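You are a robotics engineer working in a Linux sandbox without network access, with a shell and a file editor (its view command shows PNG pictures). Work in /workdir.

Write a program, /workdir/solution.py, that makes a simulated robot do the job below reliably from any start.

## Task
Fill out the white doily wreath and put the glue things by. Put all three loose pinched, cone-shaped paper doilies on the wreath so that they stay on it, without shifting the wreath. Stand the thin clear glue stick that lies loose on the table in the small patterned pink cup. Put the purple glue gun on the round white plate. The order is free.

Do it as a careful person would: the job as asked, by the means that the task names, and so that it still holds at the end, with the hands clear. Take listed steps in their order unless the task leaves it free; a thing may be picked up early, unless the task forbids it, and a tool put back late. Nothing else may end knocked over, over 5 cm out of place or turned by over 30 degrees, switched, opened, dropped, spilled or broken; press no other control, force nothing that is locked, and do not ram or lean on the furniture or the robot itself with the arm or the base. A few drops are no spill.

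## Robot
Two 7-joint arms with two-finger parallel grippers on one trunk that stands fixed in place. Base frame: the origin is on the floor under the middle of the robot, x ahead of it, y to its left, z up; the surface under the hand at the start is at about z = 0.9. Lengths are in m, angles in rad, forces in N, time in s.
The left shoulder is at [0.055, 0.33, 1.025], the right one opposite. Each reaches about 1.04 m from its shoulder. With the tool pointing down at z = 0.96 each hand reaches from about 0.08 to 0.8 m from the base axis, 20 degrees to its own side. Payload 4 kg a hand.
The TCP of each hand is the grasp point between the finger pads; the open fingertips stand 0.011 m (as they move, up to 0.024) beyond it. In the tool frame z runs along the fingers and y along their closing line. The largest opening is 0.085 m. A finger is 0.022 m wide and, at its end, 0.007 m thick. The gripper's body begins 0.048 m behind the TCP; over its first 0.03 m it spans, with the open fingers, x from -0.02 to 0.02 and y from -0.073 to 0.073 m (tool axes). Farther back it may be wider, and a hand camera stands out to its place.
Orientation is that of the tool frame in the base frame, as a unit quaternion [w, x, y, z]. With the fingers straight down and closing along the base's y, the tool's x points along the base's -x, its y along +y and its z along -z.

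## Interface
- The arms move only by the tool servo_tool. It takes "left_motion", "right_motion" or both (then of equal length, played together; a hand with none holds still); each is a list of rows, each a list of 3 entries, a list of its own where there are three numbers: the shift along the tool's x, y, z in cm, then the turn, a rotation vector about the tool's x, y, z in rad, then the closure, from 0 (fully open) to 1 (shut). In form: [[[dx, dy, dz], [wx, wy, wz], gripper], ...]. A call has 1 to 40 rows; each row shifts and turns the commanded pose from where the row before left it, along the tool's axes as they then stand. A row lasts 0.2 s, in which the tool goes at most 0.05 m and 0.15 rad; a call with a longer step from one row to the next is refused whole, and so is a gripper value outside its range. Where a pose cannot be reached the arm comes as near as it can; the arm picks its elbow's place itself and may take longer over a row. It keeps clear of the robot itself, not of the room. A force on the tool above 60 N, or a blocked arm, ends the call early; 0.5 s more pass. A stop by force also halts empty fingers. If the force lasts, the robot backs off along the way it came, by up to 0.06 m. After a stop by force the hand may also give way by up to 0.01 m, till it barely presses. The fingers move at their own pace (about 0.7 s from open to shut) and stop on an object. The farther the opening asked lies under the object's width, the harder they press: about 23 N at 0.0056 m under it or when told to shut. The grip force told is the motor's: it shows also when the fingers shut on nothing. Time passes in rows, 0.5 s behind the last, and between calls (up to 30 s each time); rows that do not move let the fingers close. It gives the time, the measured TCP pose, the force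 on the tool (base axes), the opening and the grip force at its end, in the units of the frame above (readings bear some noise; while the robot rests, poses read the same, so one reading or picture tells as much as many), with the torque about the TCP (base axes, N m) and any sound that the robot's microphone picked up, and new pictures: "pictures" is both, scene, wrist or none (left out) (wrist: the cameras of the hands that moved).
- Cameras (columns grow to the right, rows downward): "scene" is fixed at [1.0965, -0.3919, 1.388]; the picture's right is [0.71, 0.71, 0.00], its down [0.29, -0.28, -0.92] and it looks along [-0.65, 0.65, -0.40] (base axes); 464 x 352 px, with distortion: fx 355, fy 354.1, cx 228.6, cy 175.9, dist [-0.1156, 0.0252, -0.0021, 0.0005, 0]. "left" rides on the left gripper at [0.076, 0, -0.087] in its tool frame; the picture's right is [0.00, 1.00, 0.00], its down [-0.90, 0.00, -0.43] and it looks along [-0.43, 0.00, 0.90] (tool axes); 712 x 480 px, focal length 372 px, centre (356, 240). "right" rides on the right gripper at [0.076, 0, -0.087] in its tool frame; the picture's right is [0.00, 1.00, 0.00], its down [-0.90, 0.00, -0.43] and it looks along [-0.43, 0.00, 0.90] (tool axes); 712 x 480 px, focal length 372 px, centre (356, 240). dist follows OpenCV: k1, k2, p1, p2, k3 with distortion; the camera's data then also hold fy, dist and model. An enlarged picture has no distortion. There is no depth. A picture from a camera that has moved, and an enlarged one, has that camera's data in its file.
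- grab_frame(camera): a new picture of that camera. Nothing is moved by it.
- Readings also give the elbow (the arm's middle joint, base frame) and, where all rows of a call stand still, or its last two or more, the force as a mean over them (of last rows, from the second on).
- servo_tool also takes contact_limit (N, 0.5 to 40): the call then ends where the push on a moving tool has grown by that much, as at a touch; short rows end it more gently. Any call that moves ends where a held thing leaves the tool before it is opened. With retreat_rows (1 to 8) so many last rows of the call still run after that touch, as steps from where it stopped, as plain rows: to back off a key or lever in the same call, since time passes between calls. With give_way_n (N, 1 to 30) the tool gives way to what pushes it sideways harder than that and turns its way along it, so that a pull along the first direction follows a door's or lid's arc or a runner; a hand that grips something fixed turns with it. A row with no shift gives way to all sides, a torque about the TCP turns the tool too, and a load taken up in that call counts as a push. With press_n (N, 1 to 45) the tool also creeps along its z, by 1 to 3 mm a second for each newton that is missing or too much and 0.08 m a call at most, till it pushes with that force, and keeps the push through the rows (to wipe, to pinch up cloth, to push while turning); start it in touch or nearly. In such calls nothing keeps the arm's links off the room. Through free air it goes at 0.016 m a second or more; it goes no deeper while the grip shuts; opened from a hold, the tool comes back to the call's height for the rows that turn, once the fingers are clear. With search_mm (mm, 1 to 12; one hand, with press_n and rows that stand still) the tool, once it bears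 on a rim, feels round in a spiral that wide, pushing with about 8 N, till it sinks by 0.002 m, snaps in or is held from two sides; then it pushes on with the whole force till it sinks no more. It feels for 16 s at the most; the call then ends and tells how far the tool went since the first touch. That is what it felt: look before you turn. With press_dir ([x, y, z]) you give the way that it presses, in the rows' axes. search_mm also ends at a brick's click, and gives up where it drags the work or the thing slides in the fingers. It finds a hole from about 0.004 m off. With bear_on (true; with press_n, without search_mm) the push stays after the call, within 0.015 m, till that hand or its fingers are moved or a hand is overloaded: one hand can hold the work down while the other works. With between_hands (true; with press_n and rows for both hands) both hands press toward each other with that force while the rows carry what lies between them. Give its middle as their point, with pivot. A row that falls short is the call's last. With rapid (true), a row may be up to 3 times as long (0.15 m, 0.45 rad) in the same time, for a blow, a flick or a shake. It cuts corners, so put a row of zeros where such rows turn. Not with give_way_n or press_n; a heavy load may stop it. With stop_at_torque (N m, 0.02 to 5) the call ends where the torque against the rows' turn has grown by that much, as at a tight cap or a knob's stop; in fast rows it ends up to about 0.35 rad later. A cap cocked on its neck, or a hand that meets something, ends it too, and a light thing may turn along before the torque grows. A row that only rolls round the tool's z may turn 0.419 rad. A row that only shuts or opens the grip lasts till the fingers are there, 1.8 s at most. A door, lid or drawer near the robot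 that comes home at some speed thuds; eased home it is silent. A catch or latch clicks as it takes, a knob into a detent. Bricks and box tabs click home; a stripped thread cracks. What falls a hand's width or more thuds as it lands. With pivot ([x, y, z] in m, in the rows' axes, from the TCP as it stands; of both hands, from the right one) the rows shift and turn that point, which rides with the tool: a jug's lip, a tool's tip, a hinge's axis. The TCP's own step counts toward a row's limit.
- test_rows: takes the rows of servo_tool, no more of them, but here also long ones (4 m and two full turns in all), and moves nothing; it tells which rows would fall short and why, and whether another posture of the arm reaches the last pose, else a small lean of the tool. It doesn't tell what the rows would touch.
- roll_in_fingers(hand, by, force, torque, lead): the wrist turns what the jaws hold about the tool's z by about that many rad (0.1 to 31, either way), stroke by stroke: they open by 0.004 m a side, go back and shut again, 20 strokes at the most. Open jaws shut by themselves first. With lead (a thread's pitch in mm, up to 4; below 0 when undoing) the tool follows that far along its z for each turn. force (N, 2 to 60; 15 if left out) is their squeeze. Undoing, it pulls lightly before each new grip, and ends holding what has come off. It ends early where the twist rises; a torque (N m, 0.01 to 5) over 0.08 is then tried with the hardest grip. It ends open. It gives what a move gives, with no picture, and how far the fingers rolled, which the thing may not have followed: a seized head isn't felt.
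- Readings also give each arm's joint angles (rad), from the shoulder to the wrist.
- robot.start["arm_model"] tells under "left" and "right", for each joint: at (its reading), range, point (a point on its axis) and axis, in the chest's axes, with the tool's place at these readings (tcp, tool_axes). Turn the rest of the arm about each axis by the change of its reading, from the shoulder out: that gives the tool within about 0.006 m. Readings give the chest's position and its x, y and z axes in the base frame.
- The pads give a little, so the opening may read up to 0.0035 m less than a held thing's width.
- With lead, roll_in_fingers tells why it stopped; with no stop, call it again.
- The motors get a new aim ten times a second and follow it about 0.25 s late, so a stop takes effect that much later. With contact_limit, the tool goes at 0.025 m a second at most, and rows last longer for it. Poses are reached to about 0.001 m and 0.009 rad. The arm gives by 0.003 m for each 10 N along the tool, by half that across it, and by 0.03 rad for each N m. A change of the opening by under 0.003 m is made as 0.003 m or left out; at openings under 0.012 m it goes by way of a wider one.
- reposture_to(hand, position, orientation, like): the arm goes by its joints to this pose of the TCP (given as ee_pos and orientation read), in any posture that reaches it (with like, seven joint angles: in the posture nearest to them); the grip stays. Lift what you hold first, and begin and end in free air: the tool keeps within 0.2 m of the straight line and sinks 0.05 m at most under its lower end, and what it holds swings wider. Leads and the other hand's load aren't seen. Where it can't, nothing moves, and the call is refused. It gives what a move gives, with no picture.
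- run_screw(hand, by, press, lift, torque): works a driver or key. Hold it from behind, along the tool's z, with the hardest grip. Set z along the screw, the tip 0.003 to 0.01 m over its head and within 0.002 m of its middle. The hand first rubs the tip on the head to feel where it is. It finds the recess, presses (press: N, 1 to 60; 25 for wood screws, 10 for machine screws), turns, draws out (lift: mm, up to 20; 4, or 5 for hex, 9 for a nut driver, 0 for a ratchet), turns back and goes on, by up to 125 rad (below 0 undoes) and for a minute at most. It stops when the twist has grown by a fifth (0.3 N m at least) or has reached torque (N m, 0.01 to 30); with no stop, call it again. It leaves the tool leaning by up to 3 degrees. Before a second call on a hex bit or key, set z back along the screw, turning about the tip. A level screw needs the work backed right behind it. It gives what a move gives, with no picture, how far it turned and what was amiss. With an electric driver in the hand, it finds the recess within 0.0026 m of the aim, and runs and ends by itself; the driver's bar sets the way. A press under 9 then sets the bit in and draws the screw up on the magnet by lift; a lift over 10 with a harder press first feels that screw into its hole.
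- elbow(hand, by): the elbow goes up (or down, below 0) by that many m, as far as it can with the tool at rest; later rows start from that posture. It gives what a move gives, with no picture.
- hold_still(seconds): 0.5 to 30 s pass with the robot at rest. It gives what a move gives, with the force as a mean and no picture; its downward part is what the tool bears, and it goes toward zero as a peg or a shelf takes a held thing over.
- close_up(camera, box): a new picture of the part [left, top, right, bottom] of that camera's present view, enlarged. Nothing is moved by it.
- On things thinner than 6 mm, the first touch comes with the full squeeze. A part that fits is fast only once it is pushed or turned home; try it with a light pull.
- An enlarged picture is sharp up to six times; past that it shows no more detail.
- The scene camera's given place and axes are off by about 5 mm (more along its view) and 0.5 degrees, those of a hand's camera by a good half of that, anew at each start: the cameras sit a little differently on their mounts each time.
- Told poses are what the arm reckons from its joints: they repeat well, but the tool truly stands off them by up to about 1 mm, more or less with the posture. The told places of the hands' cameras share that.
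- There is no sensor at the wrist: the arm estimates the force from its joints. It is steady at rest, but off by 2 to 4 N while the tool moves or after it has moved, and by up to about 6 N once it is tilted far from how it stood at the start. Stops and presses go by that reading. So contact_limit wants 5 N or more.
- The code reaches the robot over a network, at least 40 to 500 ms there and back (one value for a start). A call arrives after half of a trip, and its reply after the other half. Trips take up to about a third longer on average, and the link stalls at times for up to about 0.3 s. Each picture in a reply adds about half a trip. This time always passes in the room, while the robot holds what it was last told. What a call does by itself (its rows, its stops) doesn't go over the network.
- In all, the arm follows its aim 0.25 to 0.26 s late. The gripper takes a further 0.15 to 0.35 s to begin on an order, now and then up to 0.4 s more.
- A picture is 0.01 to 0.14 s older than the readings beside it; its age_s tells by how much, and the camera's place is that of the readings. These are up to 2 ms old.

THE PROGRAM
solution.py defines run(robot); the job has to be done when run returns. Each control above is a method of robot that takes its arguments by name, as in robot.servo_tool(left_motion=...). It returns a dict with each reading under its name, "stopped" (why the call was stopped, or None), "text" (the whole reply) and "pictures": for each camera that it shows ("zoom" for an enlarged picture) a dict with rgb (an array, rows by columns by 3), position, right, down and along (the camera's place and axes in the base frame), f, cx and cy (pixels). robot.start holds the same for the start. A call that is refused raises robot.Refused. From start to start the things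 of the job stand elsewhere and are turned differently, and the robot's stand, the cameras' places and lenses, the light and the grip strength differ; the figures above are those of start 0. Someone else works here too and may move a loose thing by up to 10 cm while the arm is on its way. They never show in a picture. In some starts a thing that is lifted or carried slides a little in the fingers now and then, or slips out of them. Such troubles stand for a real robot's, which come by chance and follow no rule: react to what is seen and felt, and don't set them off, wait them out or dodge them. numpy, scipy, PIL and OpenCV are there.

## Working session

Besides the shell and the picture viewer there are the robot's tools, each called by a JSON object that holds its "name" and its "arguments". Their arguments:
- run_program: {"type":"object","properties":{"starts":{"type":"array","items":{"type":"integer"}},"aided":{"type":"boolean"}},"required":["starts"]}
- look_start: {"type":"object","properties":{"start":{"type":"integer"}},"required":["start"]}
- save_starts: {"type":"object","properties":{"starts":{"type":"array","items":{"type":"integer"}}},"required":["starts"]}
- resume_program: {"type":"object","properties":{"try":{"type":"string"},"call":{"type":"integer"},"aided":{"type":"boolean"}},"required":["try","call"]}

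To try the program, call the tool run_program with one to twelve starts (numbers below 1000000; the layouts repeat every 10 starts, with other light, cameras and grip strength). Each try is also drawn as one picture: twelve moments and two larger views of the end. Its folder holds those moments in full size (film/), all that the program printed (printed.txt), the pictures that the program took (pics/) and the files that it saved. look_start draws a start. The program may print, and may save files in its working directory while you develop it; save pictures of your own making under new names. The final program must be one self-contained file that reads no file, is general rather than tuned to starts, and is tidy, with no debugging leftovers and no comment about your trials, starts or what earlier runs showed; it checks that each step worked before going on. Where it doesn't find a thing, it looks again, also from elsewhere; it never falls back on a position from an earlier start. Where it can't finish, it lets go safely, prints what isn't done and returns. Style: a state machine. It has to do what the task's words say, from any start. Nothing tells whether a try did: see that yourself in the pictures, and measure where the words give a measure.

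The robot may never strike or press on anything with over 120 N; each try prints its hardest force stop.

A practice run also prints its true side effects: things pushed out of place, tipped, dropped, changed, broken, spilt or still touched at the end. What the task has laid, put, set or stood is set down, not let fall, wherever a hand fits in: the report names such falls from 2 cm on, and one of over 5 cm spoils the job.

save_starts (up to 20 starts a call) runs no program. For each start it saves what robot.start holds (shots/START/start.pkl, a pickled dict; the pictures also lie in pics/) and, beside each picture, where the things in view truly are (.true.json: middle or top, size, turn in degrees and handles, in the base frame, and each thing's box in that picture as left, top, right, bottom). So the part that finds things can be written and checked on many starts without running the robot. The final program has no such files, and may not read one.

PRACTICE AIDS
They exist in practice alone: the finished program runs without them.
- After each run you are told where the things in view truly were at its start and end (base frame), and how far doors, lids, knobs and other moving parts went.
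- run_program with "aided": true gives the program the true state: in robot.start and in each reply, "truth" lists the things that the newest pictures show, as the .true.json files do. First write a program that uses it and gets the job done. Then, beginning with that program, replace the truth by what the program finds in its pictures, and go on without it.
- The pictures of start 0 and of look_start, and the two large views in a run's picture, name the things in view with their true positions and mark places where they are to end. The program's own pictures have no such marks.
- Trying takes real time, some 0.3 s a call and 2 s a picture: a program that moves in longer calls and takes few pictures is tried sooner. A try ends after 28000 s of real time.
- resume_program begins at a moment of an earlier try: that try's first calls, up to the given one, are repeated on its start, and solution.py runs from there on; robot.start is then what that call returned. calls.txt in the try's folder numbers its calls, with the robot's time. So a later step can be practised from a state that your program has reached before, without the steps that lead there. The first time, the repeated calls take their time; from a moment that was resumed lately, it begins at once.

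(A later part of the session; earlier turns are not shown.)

```bash
cd /workdir && cat src/a_core.py src/b_vision.py
```

```text
"""Doilies onto the wreath, the loose glue stick into the cup, the glue gun onto the plate.

The left hand does the work and scans the table by stereo with its own camera; the right hand
stands aside and lends its camera when the stick goes into the cup.  Metres, radians, base frame.
"""
from collections import Counter
from functools import lru_cache
from itertools import combinations, product
from types import SimpleNamespace

import cv2
import numpy as np
from scipy import ndimage
from scipy.spatial import cKDTree

UP = np.array([0.0, 0.0, 1.0])

# The hand, in its tool frame.
MAX_OPENING = 0.085
FINGERTIP = 0.024
HALF_PAD = 0.011
PAD_OUTLINE = np.array([[-0.007, 0.0, 0.0], [0.011, 0.0, 0.0]])  # from the fingertip: innermost and topmost in view
WRIST = 0.31
CAMERA = np.array([0.076, 0.0, -0.087])
CAMERA_AXIS = np.array([-0.43, 0.0, 0.903])
SIGHT = np.array([-0.27, 0.0, 0.963])  # through the middle of what the fingers leave in view

# The things of the job; heights count from the table.
TABLE = 0.9
RING_RADIUS, RING_HEIGHT, WREATH_RADIUS = 0.117, 0.09, 0.215
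RING_SHAPE = RING_RADIUS - 0.012, RING_RADIUS + 0.012, RING_HEIGHT
PLATE_RADIUS, PLATE_HEIGHT, PLATE_FLOOR = 0.099, 0.02, 0.006
CUP_RADIUS, CUP_HEIGHT, CUP_FLOOR = 0.023, 0.07, 0.004
STICK_LENGTH, STICK_RADIUS = 0.102, 0.0035
DOILIES, DOILY_LENGTH = 3, 0.12

# How they are handled.
SLANT = np.radians(45)  # lean of the fingers against the stick
PAD_CORNER = np.array([-HALF_PAD, 0.0, FINGERTIP])
STICK_BUTT = 0.015  # length of stick behind the pad's corner
STICK_OPENING = 0.03
OVER_CUP = (CUP_HEIGHT + 0.024) * UP
WELL_OVER_CUP = OVER_CUP + 0.065 * UP
BITE = 0.033  # depth of paper between the pads
STANDOFF = 0.055
HOLE_RADIUS, LAYING_RADIUS, SPACING = 0.08, 0.152, 0.115
WORK_AREA = np.array([[0.125, -0.22], [0.95, 0.65]])  # clear of the robot's stand and of the parked hand
DEBUG = False


class Setback(Exception):
    """A step did not work out; the state machine looks again and retries."""


class Missing(Setback):
    """A search of the whole table did not turn a thing up."""


# ---------------------------------------------------------------- geometry

def unit(v):
    return np.asarray(v, float) / np.linalg.norm(v)


def heading(angle):
    return np.array([np.cos(angle), np.sin(angle), 0.0])


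def bearing(v):
    return float(np.arctan2(v[1], v[0]))


def at_height(p, z):
    return np.array([p[0], p[1], z])


def apart(a, b):
    """Horizontal distance."""
    return np.linalg.norm(np.asarray(a)[..., :2] - np.asarray(b)[..., :2], axis=-1)


def in_work_area(points):
    return ((points[..., :2] > WORK_AREA[0]) & (points[..., :2] < WORK_AREA[1])).all(-1)


def circle(radius, count=36):
    return radius * np.array([heading(2 * np.pi * k / count) for k in range(count)])


def rotation(vector):
    return cv2.Rodrigues(np.asarray(vector, float))[0]


def rotation_vector(R):
    return cv2.Rodrigues(R)[0].ravel()


def from_quaternion(q):
    w, x, y, z = unit(q)
    return np.array([[1 - 2 * (y * y + z * z), 2 * (x * y - z * w), 2 * (x * z + y * w)],
                     [2 * (x * y + z * w), 1 - 2 * (x * x + z * z), 2 * (y * z - x * w)],
                     [2 * (x * z - y * w), 2 * (y * z + x * w), 1 - 2 * (x * x + y * y)]])


def to_quaternion(R):
    v = rotation_vector(R)
    angle = np.linalg.norm(v)
    return [float(np.cos(angle / 2))] + (v * np.sinc(angle / (2 * np.pi)) / 2).tolist()


def tool_frame(closing, fingers):
    z = unit(fingers)
    y = unit(closing - z * (closing @ z))
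    return np.column_stack([np.cross(y, z), y, z])


def leaning_frame(camera_side, lean):
    """Fingers down, camera toward the bearing camera_side, fingers leant that way by lean."""
    h = heading(camera_side)
    return tool_frame(np.cross(-UP, h), np.sin(lean) * h - np.cos(lean) * UP)


def between(poses, step, turn):
    """The poses, with more put in so that no step is longer or turns farther than that."""
    way = [poses[0]]
    for (p0, R0), (p1, R1) in zip(poses, poses[1:]):
        spin = rotation_vector(R0.T @ R1)
        n = max(1, int(np.ceil(max(np.linalg.norm(p1 - p0) / step, np.linalg.norm(spin) / turn) - 0.01)))
        way += [(p0 + (p1 - p0) * k / n, R0 @ rotation(spin * k / n)) for k in range(1, n + 1)]
    return way


def upper_hull(values):
    hull = np.array(values)
    for a, b in combinations(range(len(hull)), 2):
        hull[a:b + 1] = np.maximum(hull[a:b + 1], np.linspace(values[a], values[b], b - a + 1))
    return hull


def thin_out(points, cell, least=1):
    """The mean point of each cubic cell that holds at least so many points."""
    if len(points) == 0:
        return points
    keys = np.floor(points / cell).astype(np.int64) @ [1 << 40, 1 << 20, 1]
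    _, index, count = np.unique(keys, return_inverse=True, return_counts=True)
    sums = np.column_stack([np.bincount(index, points[:, k]) for k in range(3)])
    return (sums / count[:, None])[count >= least]


def crowded(points, radius, least):
    """The points that have at least so many within the radius."""
    return points[cKDTree(points).query_ball_point(points, radius, return_length=True) >= least]


def away_from(others, points, distance):
    """The points that, seen from above, lie farther than that from all the others."""
    return points[cKDTree(others[:, :2]).query(points[:, :2])[0] > distance]


def fingertip_reach(opening):
    """How far the fingertips stand beyond the TCP; they swing forward as they shut."""
    return FINGERTIP - 0.0571 + np.sqrt(0.0571 ** 2 - (opening / 2 - 0.005) ** 2)


def hand_boxes(opening):
    """Boxes (low corner, high corner) that enclose the hand: fingers first, then the rest."""
    half, tip = opening / 2, fingertip_reach(opening)
    span = 0.058 + 0.18 * opening
    side = [([-HALF_PAD, half, tip - 0.02], [HALF_PAD, half + 0.008, tip]),
            ([-HALF_PAD, half, tip - 0.04], [HALF_PAD, half + 0.015, tip - 0.02]),
            ([-0.018, max(half - 0.012, 0.0), -0.048], [0.018, half + 0.034, tip - 0.04])]
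    mirror = [([lo[0], -hi[1], lo[2]], [hi[0], -lo[1], hi[2]]) for lo, hi in side]
    rest = [([-0.02, -span, -0.08], [0.02, span, -0.048]),
            ([-0.04, -span, -0.12], [0.04, span, -0.08]),
            ([-0.046, -0.046, -WRIST], [0.046, 0.046, -0.12]),
            ([0.04, -0.03, -0.125], [0.098, 0.03, -0.075])]
    return np.array(side + mirror + rest)


@lru_cache
def hand_points(opening):
    """Points that fill the hand, about 12 mm apart."""
    grids = []
    for lo, hi in hand_boxes(opening):
        axes = [np.linspace(a, b, int(np.ceil((b - a) / 0.012)) + 1) for a, b in zip(lo, hi)]
        grids.append(np.stack(np.meshgrid(*axes), -1).reshape(-1, 3))
    return np.vstack(grids)


# ---------------------------------------------------------------- arms

class Kinematics:
    """Joint model of one arm, solved for its elbow-up posture."""

    def __init__(self, start, hand):
        model = start["arm_model"][hand]
        origin, axes = np.array(start["chest position"]), np.array(start["chest axes"])
        self.zero, self.range = np.array(model["at"]), np.array(model["range"])
        self.points = np.array(model["point"]) @ axes + origin
        self.axes = np.array([unit(a) for a in model["axis"]]) @ axes
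        self.tcp = np.array(model["tcp"]) @ axes + origin
        self.frame = (np.array(model["tool_axes"]) @ axes).T
        self.shoulder = self.points[1]

    def forward(self, q):
        R, t, axes, points = np.eye(3), np.zeros(3), [], []
        for axis, point, angle in zip(self.axes, self.points, q - self.zero):
            axes.append(R @ axis)
            points.append(R @ point + t)
            R = R @ rotation(axis * angle)
            t = points[-1] - R @ point
        return R @ self.tcp + t, R @ self.frame, np.array(axes), np.array(points)

    def solve(self, p, R):
        """Joint angles for a pose, and their least distance from a joint's end (<0: no reach)."""
        wrist = p - WRIST * R[:, 2] - self.shoulder
        q = np.array([bearing(wrist) * self.axes[0, 2], 0.3, 0, 1.3, 0, 1.5, 0])
        _, R0, axes, _ = self.forward(q)
        roll = R0.T @ R[:, 0]
        q[6] = bearing(roll) * np.sign(axes[6] @ R0[:, 2])
        if not 0.235 < np.linalg.norm(wrist) < 0.725:
            return q, -1.0
        for _ in range(30):
            p1, R1, axes, points = self.forward(q)
            error = np.r_[p - p1, rotation_vector(R @ R1.T)]
            if np.abs(error).max() < 5e-4:
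                return q, float(min((q - self.range[:, 0]).min(), (self.range[:, 1] - q).min()))
            J = np.vstack([np.cross(axes, p1 - points).T, axes.T])
            J[:, 2] = 0
            step = J.T @ np.linalg.solve(J @ J.T + 3e-4 * np.eye(6), error)
            q = np.clip(q + step * min(1, 0.5 / np.abs(step).max()), *self.range.T)
        return q, -1.0

    def ease(self, *poses):
        """How far a way through these poses stays from the joints' ends and the trunk, as an angle."""
        least, rolls = 0.5, []
        for p, R in poses:
            for point in (p - WRIST * R[:, 2], p + R @ CAMERA):
                if apart(point, [-0.05, 0.0]) < 0.16:
                    return -1.0
            q, margin = self.solve(p, R)
            rolls.append(q[6])
            least = min(least, margin, abs(q[5]) - 0.15, np.pi - np.ptp(rolls))
            if least < 0:
                break
        return least


class Arm:
    """One arm, moved by poses of its TCP.  Both arms share the newest reply in `link`."""

    def __init__(self, link, hand):
        self.link, self.hand = link, hand
        self.model = Kinematics(link.robot.start, hand)
        self.closure, self.mount = 0.0, np.zeros(3)

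    def read(self, name):
        return self.link.reply[f"{self.hand}_{name}"]

    @property
    def position(self):
        return np.array(self.read("ee_pos"))

    @property
    def frame(self):
        return from_quaternion(self.read("orientation"))

    @property
    def pose(self):
        return self.position, self.frame

    @property
    def joints(self):
        return np.array(self.read("joint angles"))

    @property
    def width(self):
        return self.read("grip_width")

    @property
    def stopped(self):
        return self.link.reply.get("stopped")

    @property
    def blocked(self):
        return "blocked" in (self.stopped or "")

    @property
    def twisted(self):
        """Whether the upper arm has wound away from the elbow-up posture, as it does over many moves."""
        return abs(self.joints[2]) > 0.7

    def play(self, rows, picture=False, **options):
        for first in range(0, len(rows), 40):
            if picture and first + 40 >= len(rows):
                options["pictures"] = "wrist"
            self.link.reply = self.link.robot.servo_tool(
                **{f"{self.hand}_motion": rows[first:first + 40]}, **options)
            if self.stopped:
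                break

    def move(self, *poses, step=0.04, turn=0.13, picture=False, **options):
        """Go through the poses along straight lines; tell whether the last one was reached."""
        way = between([self.pose, *poses], step, turn)
        rows = [[(100 * R0.T @ (p1 - p0)).tolist(), rotation_vector(R0.T @ R1).tolist(), self.closure]
                for (p0, R0), (p1, R1) in zip(way, way[1:])]
        if picture:
            rows.append([[0, 0, 0], [0, 0, 0], self.closure])
        self.play(rows, picture, **options)
        return self.is_at(*poses[-1])

    def is_at(self, p, R):
        return (np.linalg.norm(self.position - p) < 0.006
                and np.linalg.norm(rotation_vector(self.frame.T @ R)) < 0.04)

    def swing(self, end):
        """Poses on the straight line to end, turned the way round that the joints allow."""
        start, qa, (qb, margin) = self.position, self.joints, self.model.solve(*end)
        n = int(np.abs(qb - qa).max() / 0.5) + 1 if margin >= 0 else 1
        return [(start + (end[0] - start) * k / n, self.model.forward(qa + (qb - qa) * k / n)[1])
                for k in range(1, n)] + [end]

    def reposture(self, p, R):
        """Go to a pose in free air by the joints, into the elbow-up posture."""
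        try:
            self.link.reply = self.link.robot.reposture_to(
                hand=self.hand, position=p.tolist(), orientation=to_quaternion(R),
                like=self.model.solve(p, R)[0].tolist())
        except self.link.robot.Refused:
            return False
        return self.is_at(p, R)

    def set_opening(self, opening):
        """The opening that the fingers take during the next move."""
        self.closure = float(np.clip(1 - opening / MAX_OPENING, 0, 1))

    def grip(self, opening, picture=False):
        self.set_opening(opening)
        self.play([[[0, 0, 0], [0, 0, 0], self.closure]], picture)

    def picture(self):
        """What the hand's camera sees now."""
        pictures = self.link.reply.get("pictures") or {}
        if self.hand not in pictures:
            pictures = self.link.robot.grab_frame(camera=self.hand)["pictures"]
        return Picture(pictures[self.hand], self.position, self.frame, self.width, self.mount)

    def viewpoint(self, target, distance):
        """The easiest pose from which the camera looks down on target."""
        best = None
        for shorter in (0.0, 0.04, 0.08, 0.12):
            for lean in np.radians([15, 25, 5, 35, 45, -5, 55]):
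                for veer in (0.0, 0.6, -0.6):
                    R = leaning_frame(bearing(target - self.model.shoulder) + veer, lean)
                    p = target - R @ (SIGHT * max(distance - shorter, 0.28) + CAMERA)
                    ease = self.model.ease(*[(p + aside, R) for aside in circle(0.04, 4)])
                    if ease > 0.22:
                        return p, R
                    if best is None or ease > best[0]:
                        best = ease, p, R
        if best[0] < 0:
            raise Setback("no view of that place is in reach")
        return best[1:]


# ---------------------------------------------------------------- pictures

def disc(radius):
    return cv2.getStructuringElement(cv2.MORPH_ELLIPSE, (2 * int(radius) + 1,) * 2)


def grown(mask, radius):
    return cv2.dilate(mask.astype(np.uint8), disc(radius)) > 0


def shrunk(mask, radius):
    return ~grown(~mask, radius)


def detail(grey, fine=0.8, coarse=3.0):
    return cv2.GaussianBlur(grey, (0, 0), fine) - cv2.GaussianBlur(grey, (0, 0), coarse)


class Picture:
    """A hand camera's picture with its geometry and its pixels sorted by colour."""

    def __init__(self, data, tcp, frame, opening, mount=(0, 0, 0)):
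        self.rgb = np.ascontiguousarray(data["rgb"][..., :3])
        self.position = data["position"] + frame @ mount
        u, _, v = np.linalg.svd(np.array([data["right"], data["down"], data["along"]], float))
        self.R = u @ v
        self.K = np.array([[data["f"], 0, data["cx"] - 0.5], [0, data["f"], data["cy"] - 0.5], [0, 0, 1]])
        self.size = self.rgb.shape[1::-1]
        self.valid = ~self.own_fingers(tcp, frame, opening)
        self.grey = cv2.cvtColor(self.rgb, cv2.COLOR_RGB2GRAY).astype(np.float32)
        self.sort_colours()

    def own_fingers(self, tcp, frame, opening):
        mask = np.zeros(self.rgb.shape[:2], np.uint8)
        for lo, hi in hand_boxes(opening)[:6]:
            corners = np.stack(np.meshgrid(*zip(lo, hi)), -1).reshape(-1, 3)
            outline = self.project(corners @ frame.T + tcp).astype(np.int32)
            cv2.fillConvexPoly(mask, cv2.convexHull(outline), 1)
        return grown(mask, 14)

    def sort_colours(self):
        """paleness runs from 0 on the wood to 1 on white; the wood sets its scale and that of pink."""
        r, g, b = cv2.split(cv2.GaussianBlur(self.rgb.astype(np.float32), (0, 0), 0.9))
        yellow = (g - b) / (g + 8)
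        red = (r - g) / (r + 8)
        seen = self.valid & (g > 70)
        high = np.percentile(yellow[seen], 90) if seen.any() else 0.4
        wood = (seen & (yellow > max(0.5 * high, 0.17))).astype(np.float32)
        smooth = lambda a: cv2.blur(cv2.blur(a, (61, 61)), (61, 61))
        level = (smooth(yellow * wood) + 0.01 * max(high, 0.3)) / (smooth(wood) + 0.01)
        self.paleness = np.clip((level - yellow) / (0.8 * level), 0, 1)
        self.purple = self.valid & (b - g > 0.16 * b + 6) & (r - g > 0.1 * r + 4)
        self.wood = self.valid & (self.paleness < 0.5)
        self.thing = self.valid & ~self.wood
        blush = red - (red * wood).sum() / (wood.sum() + 1) + 0.15 * self.paleness
        self.pink = self.thing & ~self.purple & (blush > 0.1) & (r > 90)
        self.pale = self.thing & ~self.purple & ~self.pink
        self.top = self.wood & (g > 0.55 * np.percentile(g[self.wood], 80)) if self.wood.any() else self.wood
        self.lit = self.purple | self.thing & (g > 0.36 * np.median(g[self.top] if self.top.any() else g))
        self.blue = b

    def project(self, points):
        q = (np.asarray(points) - self.position) @ self.R.T @ self.K.T
        return q[..., :2] / np.maximum(q[..., 2:], 1e-3)

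    def lift(self, u, v, z):
        """The points at height z that the pixels (u, v) show."""
        rays = np.stack([u, v, np.ones_like(u)], -1) @ np.linalg.inv(self.K).T @ self.R
        return self.position + rays * ((z - self.position[2]) / np.minimum(rays[..., 2], -1e-3))[..., None]

    def sample(self, layer, points):
        """The values of a layer where the points show; 0 outside the picture."""
        u, v = np.moveaxis(np.round(self.project(points)).astype(int), -1, 0)
        inside = (u >= 0) & (u < self.size[0]) & (v >= 0) & (v < self.size[1])
        return layer[v * inside, u * inside] * inside

    def share(self, mask, points):
        """Which part of the points in view shows on the mask; None if hardly any are in view."""
        seen = self.sample(self.valid, points).sum()
        return self.sample(mask, points).sum() / seen if seen > 0.1 * len(points) else None

    def still_shows(self, mask, points, tolerance):
        """Whether nearly all of the points that are in view lie on the mask or close by it."""
        reach = tolerance * self.K[0, 0] / np.linalg.norm(points.mean(0) - self.position)
        gap = cv2.distanceTransform((~mask).astype(np.uint8), cv2.DIST_L2, 3)
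        share = self.share(self.valid & (gap < reach), points)
        if DEBUG: print('   still', share)
        return share is None or share > 0.82

    def homography(self, origin, across, down):
        """From the coordinates of a plane to pixels."""
        return self.K @ self.R @ np.column_stack([across, down, origin - self.position])

    def grey_as_seen_by(self, other, z):
        """This picture as it would look from the other's place, were all things at height z."""
        level = lambda p: p.homography(z * UP, [1, 0, 0], [0, 1, 0])
        return cv2.warpPerspective(self.grey, level(self) @ np.linalg.inv(level(other)), other.size,
                                   flags=cv2.INTER_LINEAR | cv2.WARP_INVERSE_MAP)

    def align_with(self, other):
        """Take out small errors of the camera's pose, so that the wood's grain matches in both."""
        a, b = (np.clip(128 + 8 * detail(grey), 0, 255).astype(np.uint8)
                for grey in (other.grey, self.grey_as_seen_by(other, TABLE)))
        marks = cv2.goodFeaturesToTrack(a, 150, 0.02, 12, mask=shrunk(other.top, 12).astype(np.uint8), blockSize=9)
        if marks is not None:
            found, ok, _ = cv2.calcOpticalFlowPyrLK(a, b, marks, None, winSize=(21, 21), maxLevel=1)
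            drift = (found - marks)[ok.ravel() > 0, 0]
            drift = drift[np.abs(drift).max(1) < 3]
            if len(drift) > 15:
                self.K[:2, 2] += np.median(drift, 0)


class Chart:
    """A square patch of a plane on which pictures are laid out to scale."""

    def __init__(self, centre, half, cell, across=(1, 0, 0), down=(0, 1, 0)):
        self.n, self.cell = 2 * int(half / cell) + 1, cell
        self.across, self.down = np.multiply(across, cell), np.multiply(down, cell)
        self.origin = centre - (self.n // 2) * (self.across + self.down)

    @classmethod
    def level(cls, picture, height, cell, near=None, half=0.14):
        """A level chart round a place, or else over all that the picture shows."""
        if near is None:
            near = picture.lift(picture.K[0, 2], picture.K[1, 2], np.float64(height))
            half = min(np.linalg.norm(near - picture.position), 0.5)
        return cls(at_height(near, height), half, cell)

    def turned(self, angle):
        """The same level patch with its rows running along the bearing angle."""
        middle = self.n // 2
        return Chart(self.points(middle, middle), (middle + 0.5) * self.cell, self.cell,
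                     heading(angle), heading(angle + np.pi / 2))

    def lay(self, picture, layer):
        H = picture.homography(self.origin, self.across, self.down)
        return cv2.warpPerspective(layer.astype(np.float32), H, (self.n, self.n),
                                   flags=cv2.INTER_LINEAR | cv2.WARP_INVERSE_MAP)

    def points(self, rows, columns):
        return self.origin + np.multiply.outer(columns, self.across) + np.multiply.outer(rows, self.down)

    def rings(self, picture, layer, *radii, in_view=0.4):
        """Round each cell, the means of a layer between pairs of radii; NaN where too little is seen."""
        seen = self.lay(picture, picture.valid)
        values = self.lay(picture, layer * picture.valid)
        for inner, outer in radii:
            k = int(outer / self.cell) + 1
            r = np.hypot(*np.mgrid[-k:k + 1, -k:k + 1]) * self.cell
            kernel = ((r >= inner) & (r <= outer)).astype(np.float32)
            share, total = (cv2.filter2D(a, -1, kernel / kernel.sum(), borderType=cv2.BORDER_CONSTANT)
                            for a in (seen, values))
            yield total / np.where(share > in_view, share, np.nan)

    def peak(self, score):
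        score = np.nan_to_num(score, nan=-1.0)
        row, column = np.unravel_index(np.argmax(score), score.shape)
        return self.points(row, column), float(score[row, column])


def mount_error(pictures, tcp, frame, opening):
    """How far the camera sits off its told place, in the tool frame, by where the open fingers' dark pads show."""
    picture, brightest = pictures[-1], np.max([picture.grey for picture in pictures], 0)
    equations, misses = [], []
    for side in (-1, 1):
        marks = tcp + (PAD_OUTLINE + [0, side * opening / 2, fingertip_reach(opening)]) @ frame.T
        pixels, depths = picture.project(marks), (marks - picture.position) @ picture.R[2]
        left, top = int(pixels[0, 0]) - 50, int(pixels[1, 1]) - 30
        window = brightest[top:top + 100, left:left + 100]
        labels, _ = ndimage.label(window < np.percentile(window, [10, 70]) @ [0.62, 0.38])
        v, u = np.nonzero(labels == 1 + np.argmax(np.bincount(labels.ravel(), minlength=2)[1:]))
        if not 1000 < len(u) < 6000:
            return np.zeros(3)
        for k, seen in enumerate((left + (u.max() if side < 0 else u.min()), top + v.min())):
            equations.append(((pixels[k, k] - picture.K[k, 2]) * picture.R[2] - picture.K[k, k] * picture.R[k]) / depths[k])
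            misses.append(seen - pixels[k, k])
    error = np.linalg.lstsq(equations, misses, rcond=None)[0] @ frame
    if DEBUG: print('mount', error, np.round(misses, 1))
    return error if np.linalg.norm(error) < 0.011 else np.zeros(3)


def heights_by_stereo(reference, others):
    """The height of what each pixel shows, by a sweep of level planes, and where that is surely a thing's."""
    above = reference.position[2] - TABLE
    baseline = max(np.linalg.norm(o.position - reference.position) for o in others)
    step = 0.7 / (reference.K[0, 0] * baseline)
    nearness = np.arange(1 / (above + 0.08), 1 / max(above - 0.2, 0.6 * above - 0.02, 0.1), step)
    box = lambda a: cv2.blur(a, (7, 7))
    a = reference.grey - 128
    mean_a = box(a)
    spread_a = box(a * a) - mean_a ** 2 + 3
    best, before, top, after, last = np.zeros((5,) + a.shape, np.float32)
    for k, z in enumerate(reference.position[2] - 1 / nearness):
        total = 0
        for other in others:
            b = other.grey_as_seen_by(reference, z) - 128
            mean_b = box(b)
            match = (box(a * b) - mean_a * mean_b) / np.sqrt(spread_a * (box(b * b) - mean_b ** 2 + 3))
            total = total + np.maximum(match, 0.1)
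        score = cv2.blur(total / len(others), (3, 3))
        np.copyto(after, score, where=best == k - 1)
        better = score > top
        for layer, value in ((best, k), (before, last), (top, score)):
            np.copyto(layer, value, where=better)
        last = score
    shift = np.clip(0.5 * (after - before) / np.maximum(2 * top - before - after, 1e-4), -0.5, 0.5)
    z = reference.position[2] - 1 / (nearness[0] + step * (best + shift))
    sure = reference.valid & (best > 0) & (best < len(nearness) - 1) & (top > 0.66)
    points = reference.lift(*np.indices(z.shape)[::-1], z)
    for picture in (reference, *others):
        sure &= picture.sample(picture.lit & shrunk(picture.valid, 3), points)
    levels = np.where(sure, 2 * best, -8).astype(np.int16)
    cv2.filterSpeckles(levels, -8, 60, 3)
    return z, levels > 0


class Scan:
    """Pictures from a small circle of places, and the points of all that is not wood in them."""

    def __init__(self, pictures):
        self.pictures = pictures
        self.references = pictures[:-1:2]
        for before, picture in zip(pictures, pictures[1:]):
            picture.align_with(before)
        parts = []
        for k, picture in zip(range(0, len(pictures), 2), self.references):
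            z, sure = heights_by_stereo(picture, [pictures[k - 1], pictures[k + 1]])
            v, u = np.nonzero(sure & shrunk(picture.thing, 1) & (z > TABLE - 0.006))
            inside = shrunk(picture.pale, 3).astype(np.float32)
            grain = cv2.blur(np.abs(detail(picture.grey, 0.6, 1.6)) * inside, (9, 9)) / (picture.grey + 20)
            parts.append((picture.lift(u, v, z[v, u]), picture.pale[v, u], picture.purple[v, u], grain[v, u]))
        parts = [np.concatenate(part) for part in zip(*parts)]
        real = in_work_area(parts[0]) & self.not_seen_through(parts[0])
        self.points, self.pale, self.purple, self.grain = (part[real] for part in parts)

    def not_seen_through(self, points):
        return ~np.any([picture.sample(shrunk(picture.wood, 2), points) for picture in self.pictures], 0)
```

```bash
cd /workdir && cat src/c_find.py
```

```text
# ---------------------------------------------------------------- finding things

def find_wreath(scan):
    """A broad, high heap of paper with a foam ring on it that is brighter than the paper on either side."""
    picture = scan.references[0]
    paper = np.zeros(picture.grey.shape, bool)
    u, v = picture.project(scan.points[scan.pale & (scan.points[:, 2] > TABLE + 0.035)]).astype(int).T
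    paper[v.clip(0, picture.size[1] - 1), u.clip(0, picture.size[0] - 1)] = True
    chart = Chart.level(picture, TABLE + RING_HEIGHT - 0.01, 0.003)
    heap, = chart.rings(picture, grown(paper, 4), (0.06, 0.19))
    ring, inside, outside = chart.rings(
        picture, picture.grey, (RING_RADIUS - 0.011, RING_RADIUS + 0.011),
        (RING_RADIUS - 0.028, RING_RADIUS - 0.016), (RING_RADIUS + 0.016, RING_RADIUS + 0.028), in_view=0.55)
    centre, score = chart.peak((1 - np.maximum(inside, outside) / ring) * np.clip(heap - 0.3, 0, None))
    if DEBUG: print('ring', centre, score)
    return SimpleNamespace(centre=at_height(centre, TABLE)) if score > 0.015 else None


def find_plate(picture, near=None):
    """A disc of the plate's size with no wood in it and wood round it."""
    chart = Chart.level(picture, TABLE + PLATE_HEIGHT, 0.003, near, 0.25)
    middle, rim, around = chart.rings(
        picture, picture.thing, (0, PLATE_RADIUS - 0.01), (PLATE_RADIUS - 0.009, PLATE_RADIUS - 0.001),
        (PLATE_RADIUS + 0.001, PLATE_RADIUS + 0.009), in_view=0.3)
    centre, score = chart.peak(np.minimum(middle, rim) - around)
    if DEBUG: print('plate', centre, score)
    return SimpleNamespace(centre=at_height(centre, TABLE)) if score > 0.62 else None


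def best_rim(picture, near=None, half=0.06):
    """Middle and contrast of what is most like the cup's thin white rim."""
    chart = Chart.level(picture, TABLE + CUP_HEIGHT - 0.001, 0.0012, near, half)
    rim, inside, outside = chart.rings(
        picture, picture.blue, (CUP_RADIUS - 0.003, CUP_RADIUS), (CUP_RADIUS - 0.009, CUP_RADIUS - 0.005),
        (CUP_RADIUS + 0.0015, CUP_RADIUS + 0.005), in_view=0.7)
    return chart.peak((rim - np.maximum(inside, outside)) / (rim + 40))


def find_cup(picture):
    """Such a rim with pink under it, if the wall shows."""
    centre, contrast = best_rim(picture)
    aside = at_height(picture.position - centre, 0)
    wall = np.array([centre - depth * UP + (CUP_RADIUS - 0.002) * heading(bearing(aside) + angle)
                     for depth in np.linspace(0.015, 0.045, 8) for angle in np.linspace(-0.8, 0.8, 9)])
    from_above = np.linalg.norm(aside) < 0.4 * (picture.position[2] - centre[2])
    if DEBUG: print('cup', centre, contrast, from_above, picture.share(picture.pink, wall))
    if contrast > 0.22 and (from_above or (picture.share(picture.pink, wall) or 0) > 0.15):
        return SimpleNamespace(centre=at_height(centre, TABLE))
    return None


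def holds_stick(picture, cup):
    """Whether a bright bar crosses the cup's dark inside, seen from above."""
    chart = Chart(cup + CUP_HEIGHT * UP, 0.03, 0.0005)
    grey = cv2.GaussianBlur(chart.lay(picture, picture.grey), (0, 0), 1.5)
    radius = apart(chart.points(*np.indices(grey.shape)), cup)
    bar = cv2.morphologyEx(grey, cv2.MORPH_TOPHAT, disc(0.006 / chart.cell))
    rim = np.median(grey[np.abs(radius - CUP_RADIUS + 0.002) < 0.001])
    if DEBUG: print('   bar in cup', np.percentile(bar[radius < 0.014], 94) / rim)
    return np.percentile(bar[radius < 0.014], 94) > 0.16 * rim


def best_bar(picture, layer, chart, angles):
    """Score, middle and bearing of what is most like a lone bright bar of the stick's size."""
    cells = lambda size: int(round(size / chart.cell))
    pair = lambda a, by, axis: (np.roll(a, cells(by), axis), np.roll(a, -cells(by), axis))
    border, found = cells(STICK_LENGTH / 2 + 0.011), []
    for angle in angles:
        turned = chart.turned(angle)
        laid = turned.lay(picture, layer)
        mean = lambda length, width: cv2.blur(laid, (cells(length) | 1, cells(width) | 1))
        halves = pair(mean(STICK_LENGTH / 2, 0.005), STICK_LENGTH / 4, 1)
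        flanks = pair(mean(STICK_LENGTH, 0.003), 0.008, 0)
        caps = pair(mean(0.008, 0.009), STICK_LENGTH / 2 + 0.007, 1)
        score = (0.5 * np.minimum(*halves) + 0.25 * sum(halves) - 0.3 * np.maximum(*flanks)
                 - 0.2 * sum(flanks) - 0.15 * sum(caps))
        centre, score = turned.peak(np.pad(score[border:-border, border:-border], border))
        found.append((score, centre, angle))
    return max(found, key=lambda bar: bar[0])


def stick_on_line(picture, layer, centre, along):
    """The stick, if the bar there has its size and, unlike the cord, a free end.  layer is 0 where it may hide."""
    lengthwise, crosswise = np.arange(-125, 126) * 0.001, np.arange(-24, 25) * 0.0005
    across = np.cross(UP, along)
    strip = picture.sample(layer, centre + np.multiply.outer(lengthwise, along)[:, None]
                           + np.multiply.outer(crosswise, across))
    runs, _ = ndimage.label(strip[:, 22:27].max(1) >= 0)
    run = np.nonzero(runs == runs[125])[0]
    core, flanks = strip[run, 24], strip[run][:, [8, -9]].max(1)
    clear = strip[run[(core > 0) & (flanks < 0)]]
    if runs[125] == 0 or len(run) < 90 or len(clear) < 20 or (flanks > 0).sum() > 40:
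        return None
    profile = np.median(clear[:, 8:-8], 0)
    width = 0.0005 * (profile > (profile.max() + profile.min()) / 2).sum()
    middles = []
    for end, way in ((run[0], -1), (run[-1], 1)):
        if 16 <= end < 235:
            inside, beyond = strip[end - way * np.arange(2, 8), 24], strip[end + way * np.arange(4, 16)]
            too_long = (core > 0)[np.abs(run - end) > 112][:12].any()
            if (inside > 0).all() and (beyond <= 0).all() and (beyond < 0).mean() > 0.6 and not too_long:
                middles.append(lengthwise[end] - way * STICK_LENGTH / 2)
    if DEBUG: print('   bar', len(run), len(clear), width, middles)
    if not (middles and 0.0052 < width < 0.0092):
        return None
    centre = centre + np.mean(middles) * along
    return SimpleNamespace(centre=at_height(centre, TABLE), along=along,
                           points=centre + np.outer(np.linspace(-0.047, 0.047, 33), along))


def find_stick(picture, plate):
    """A thin pale bar on the wood; part of it may lie under the rim of the plate."""
    def blank(image, outline):
        cv2.fillConvexPoly(image, cv2.convexHull(picture.project(outline).round().astype(np.int32)), 0)

    layer = np.where(picture.wood | picture.lit, picture.paleness - 0.45, 0)
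    if plate is not None:
        blank(layer, plate + PLATE_HEIGHT * UP + circle(PLATE_RADIUS + 0.002))
        layer[picture.purple] = 0.5
    reach = 0.008 * picture.K[0, 0] / (picture.position[2] - TABLE)
    thin = layer * ~grown(shrunk(layer > 0, reach), reach + 2)
    chart = Chart.level(picture, TABLE + STICK_RADIUS, 0.002)
    for _ in range(4):
        _, centre, angle = best_bar(picture, thin, chart, np.arange(0, np.pi, 0.06))
        score, centre, angle = best_bar(picture, thin, Chart(centre, 0.075, 0.0005), angle + np.linspace(-0.06, 0.06, 13))
        if DEBUG: print('stick', centre, np.degrees(angle), score)
        if score < 0.2:
            return None
        stick = stick_on_line(picture, layer, centre, heading(angle))
        if stick:
            return stick
        blank(thin, centre + circle(1, 8) * [0.055, 0.012, 0] @ rotation(-angle * UP))
    return None


def find_held_stick(picture, background, tcp, frame, grip):
    """A point on the held stick and its direction, in the tool frame, from side views with and without it."""
    colours = cv2.split(cv2.GaussianBlur(picture.rgb.astype(np.float32) - background.rgb, (0, 0), 1.0))
    stations = np.linspace(0.024, 0.072, 25)[:, None]
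    offsets = np.arange(-17, 18)[:, None, None] * 0.001
    best = (0, None, None)
    for angle in np.radians(np.arange(-10, 101)):
        along = np.array([np.sin(angle), 0, np.cos(angle)])
        across = np.cross([0, 1, 0], along)
        points = tcp + (grip + stations * along + offsets * across) @ frame.T
        strip = ndimage.uniform_filter1d(np.dstack([picture.sample(c, points) for c in colours]), 3, 0)
        middle, left, right = strip[6:-6], strip[:-12], strip[12:]
        ridge = (np.maximum(((middle - left) * (middle - right)).sum(2), 0) ** 0.25).mean(1)
        k = np.argmax(ridge)
        if ridge[k] > best[0]:
            best = ridge[k], grip + offsets[k + 6, 0] * across, along
    if DEBUG: print('held', best, np.degrees(np.arctan2(best[2][0], best[2][2])))
    return best[1:] if best[0] > 3.8 else None


def find_gun(scan):
    """The largest purple patch, with the height of its top."""
    picture = scan.references[0]
    labels, count = ndimage.label(grown(picture.purple, 3))
    if count == 0:
        return None
    patch = labels == 1 + np.argmax(np.bincount(labels.ravel())[1:])
    points = thin_out(scan.points[picture.sample(patch, scan.points) & scan.purple], 0.002)
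    if len(points) < 20:
        return None
    top = np.percentile(points[:, 2], 90)
    v, u = np.nonzero(patch & picture.purple)
    outline = thin_out(picture.lift(u, v, np.full(len(u), (TABLE + top) / 2)), 0.003)
    if DEBUG: print('gun', outline.mean(0), top, len(outline), len(points))
    if len(outline) < 90:
        return None
    return SimpleNamespace(centre=at_height(outline.mean(0), TABLE), outline=outline, points=points, top=top,
                           pictures=scan.pictures)


def apex_of(points):
    """The point through which the tangent planes of a cone's surface pass."""
    near = points[cKDTree(points).query(points, 25)[1]]
    near -= near.mean(1, keepdims=True)
    spread, axes = np.linalg.eigh(near.transpose(0, 2, 1) @ near / 25)
    normals, mean = axes[:, :, 0], points.mean(0)
    weights = flat = 1 / (1 + spread[:, 0] / 0.0006 ** 2)
    for _ in range(8):
        weighted = normals.T * weights
        apex = mean + np.linalg.solve(weighted @ normals + 0.002 * weights.sum() * np.eye(3),
                                      weighted @ ((points - mean) * normals).sum(1))
        weights = flat / (1 + (((points - apex) * normals).sum(1) / 0.004) ** 2)
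    return apex


def extent(points):
    """The sides of the smallest rectangle round the points, seen from above; the shorter first."""
    return sorted(cv2.minAreaRect(points[:, :2].astype(np.float32))[1])


def singled_out(lump):
    """The single doilies in a lump of paper: one that is too long is cut where it hangs together least."""
    if extent(lump)[1] < DOILY_LENGTH:
        return [lump]
    cells = thin_out(lump, 0.007)
    bonds = 1 / (1 + (((cells[:, None] - cells) * [1, 1, 0.5]) ** 2).sum(2) / 0.008 ** 2) ** 3
    scale = bonds.sum(1) ** -0.5
    side = np.linalg.eigh(bonds * np.outer(scale, scale))[1][cKDTree(cells).query(lump)[1], -2] > 0
    return [single for part in (lump[side], lump[~side]) if len(part) > 80 for single in singled_out(part)]


def weighed(points):
    """A doily with the place of its weight, which lies off its middle toward its apex."""
    moments = cv2.moments(cv2.convexHull(points[:, :2].astype(np.float32)))
    middle = np.array([moments["m10"] / moments["m00"], moments["m01"] / moments["m00"], TABLE])
    toward = at_height(apex_of(points) - middle, 0)
    return SimpleNamespace(centre=middle + toward * min(0.42, 0.022 / np.linalg.norm(toward)), points=points)


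def find_doilies(scan, explained):
    """Lumps of lacy paper of a doily's size on the table."""
    loose = scan.pale & ~explained & (scan.points[:, 2] > TABLE - 0.002) & (scan.points[:, 2] < TABLE + 0.12)
    points, grain, picture = scan.points[loose], scan.grain[loose], scan.references[0]
    if len(points) == 0:
        return []
    cells = ((points[:, :2] - points[:, :2].min(0)) / 0.003).astype(int)
    counts = np.zeros(cells.max(0) + 1, int)
    np.add.at(counts, tuple(cells.T), 1)
    labels, count = ndimage.label(grown(counts > 2, 1), np.ones((3, 3)))
    label, doilies = labels[tuple(cells.T)], []
    for k in np.nonzero(np.bincount(label, minlength=count + 1)[1:] > 300)[0] + 1:
        lump = thin_out(points[label == k], 0.003, 2)
        if len(lump) < 80:
            continue
        narrow, wide = extent(lump)
        foot, top = np.percentile(lump[:, 2], [3, 98]) - TABLE
        around = picture.share(picture.top, at_height(lump.mean(0), TABLE) + circle(0.7 * wide)) or 0
        if DEBUG: print('lump', lump.mean(0), len(lump), 'size %.3f %.3f top %.3f lace %.4f around %.2f' % (narrow, wide, top + TABLE, grain[label == k].mean(), around))
        if (narrow > 0.022 and 0.04 < wide < 0.27 and foot < 0.04 and 0.025 < top < 0.11
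                and grain[label == k].mean() > 0.0135 and around > 0.2):
            doilies += map(weighed, singled_out(lump))
    return doilies
```

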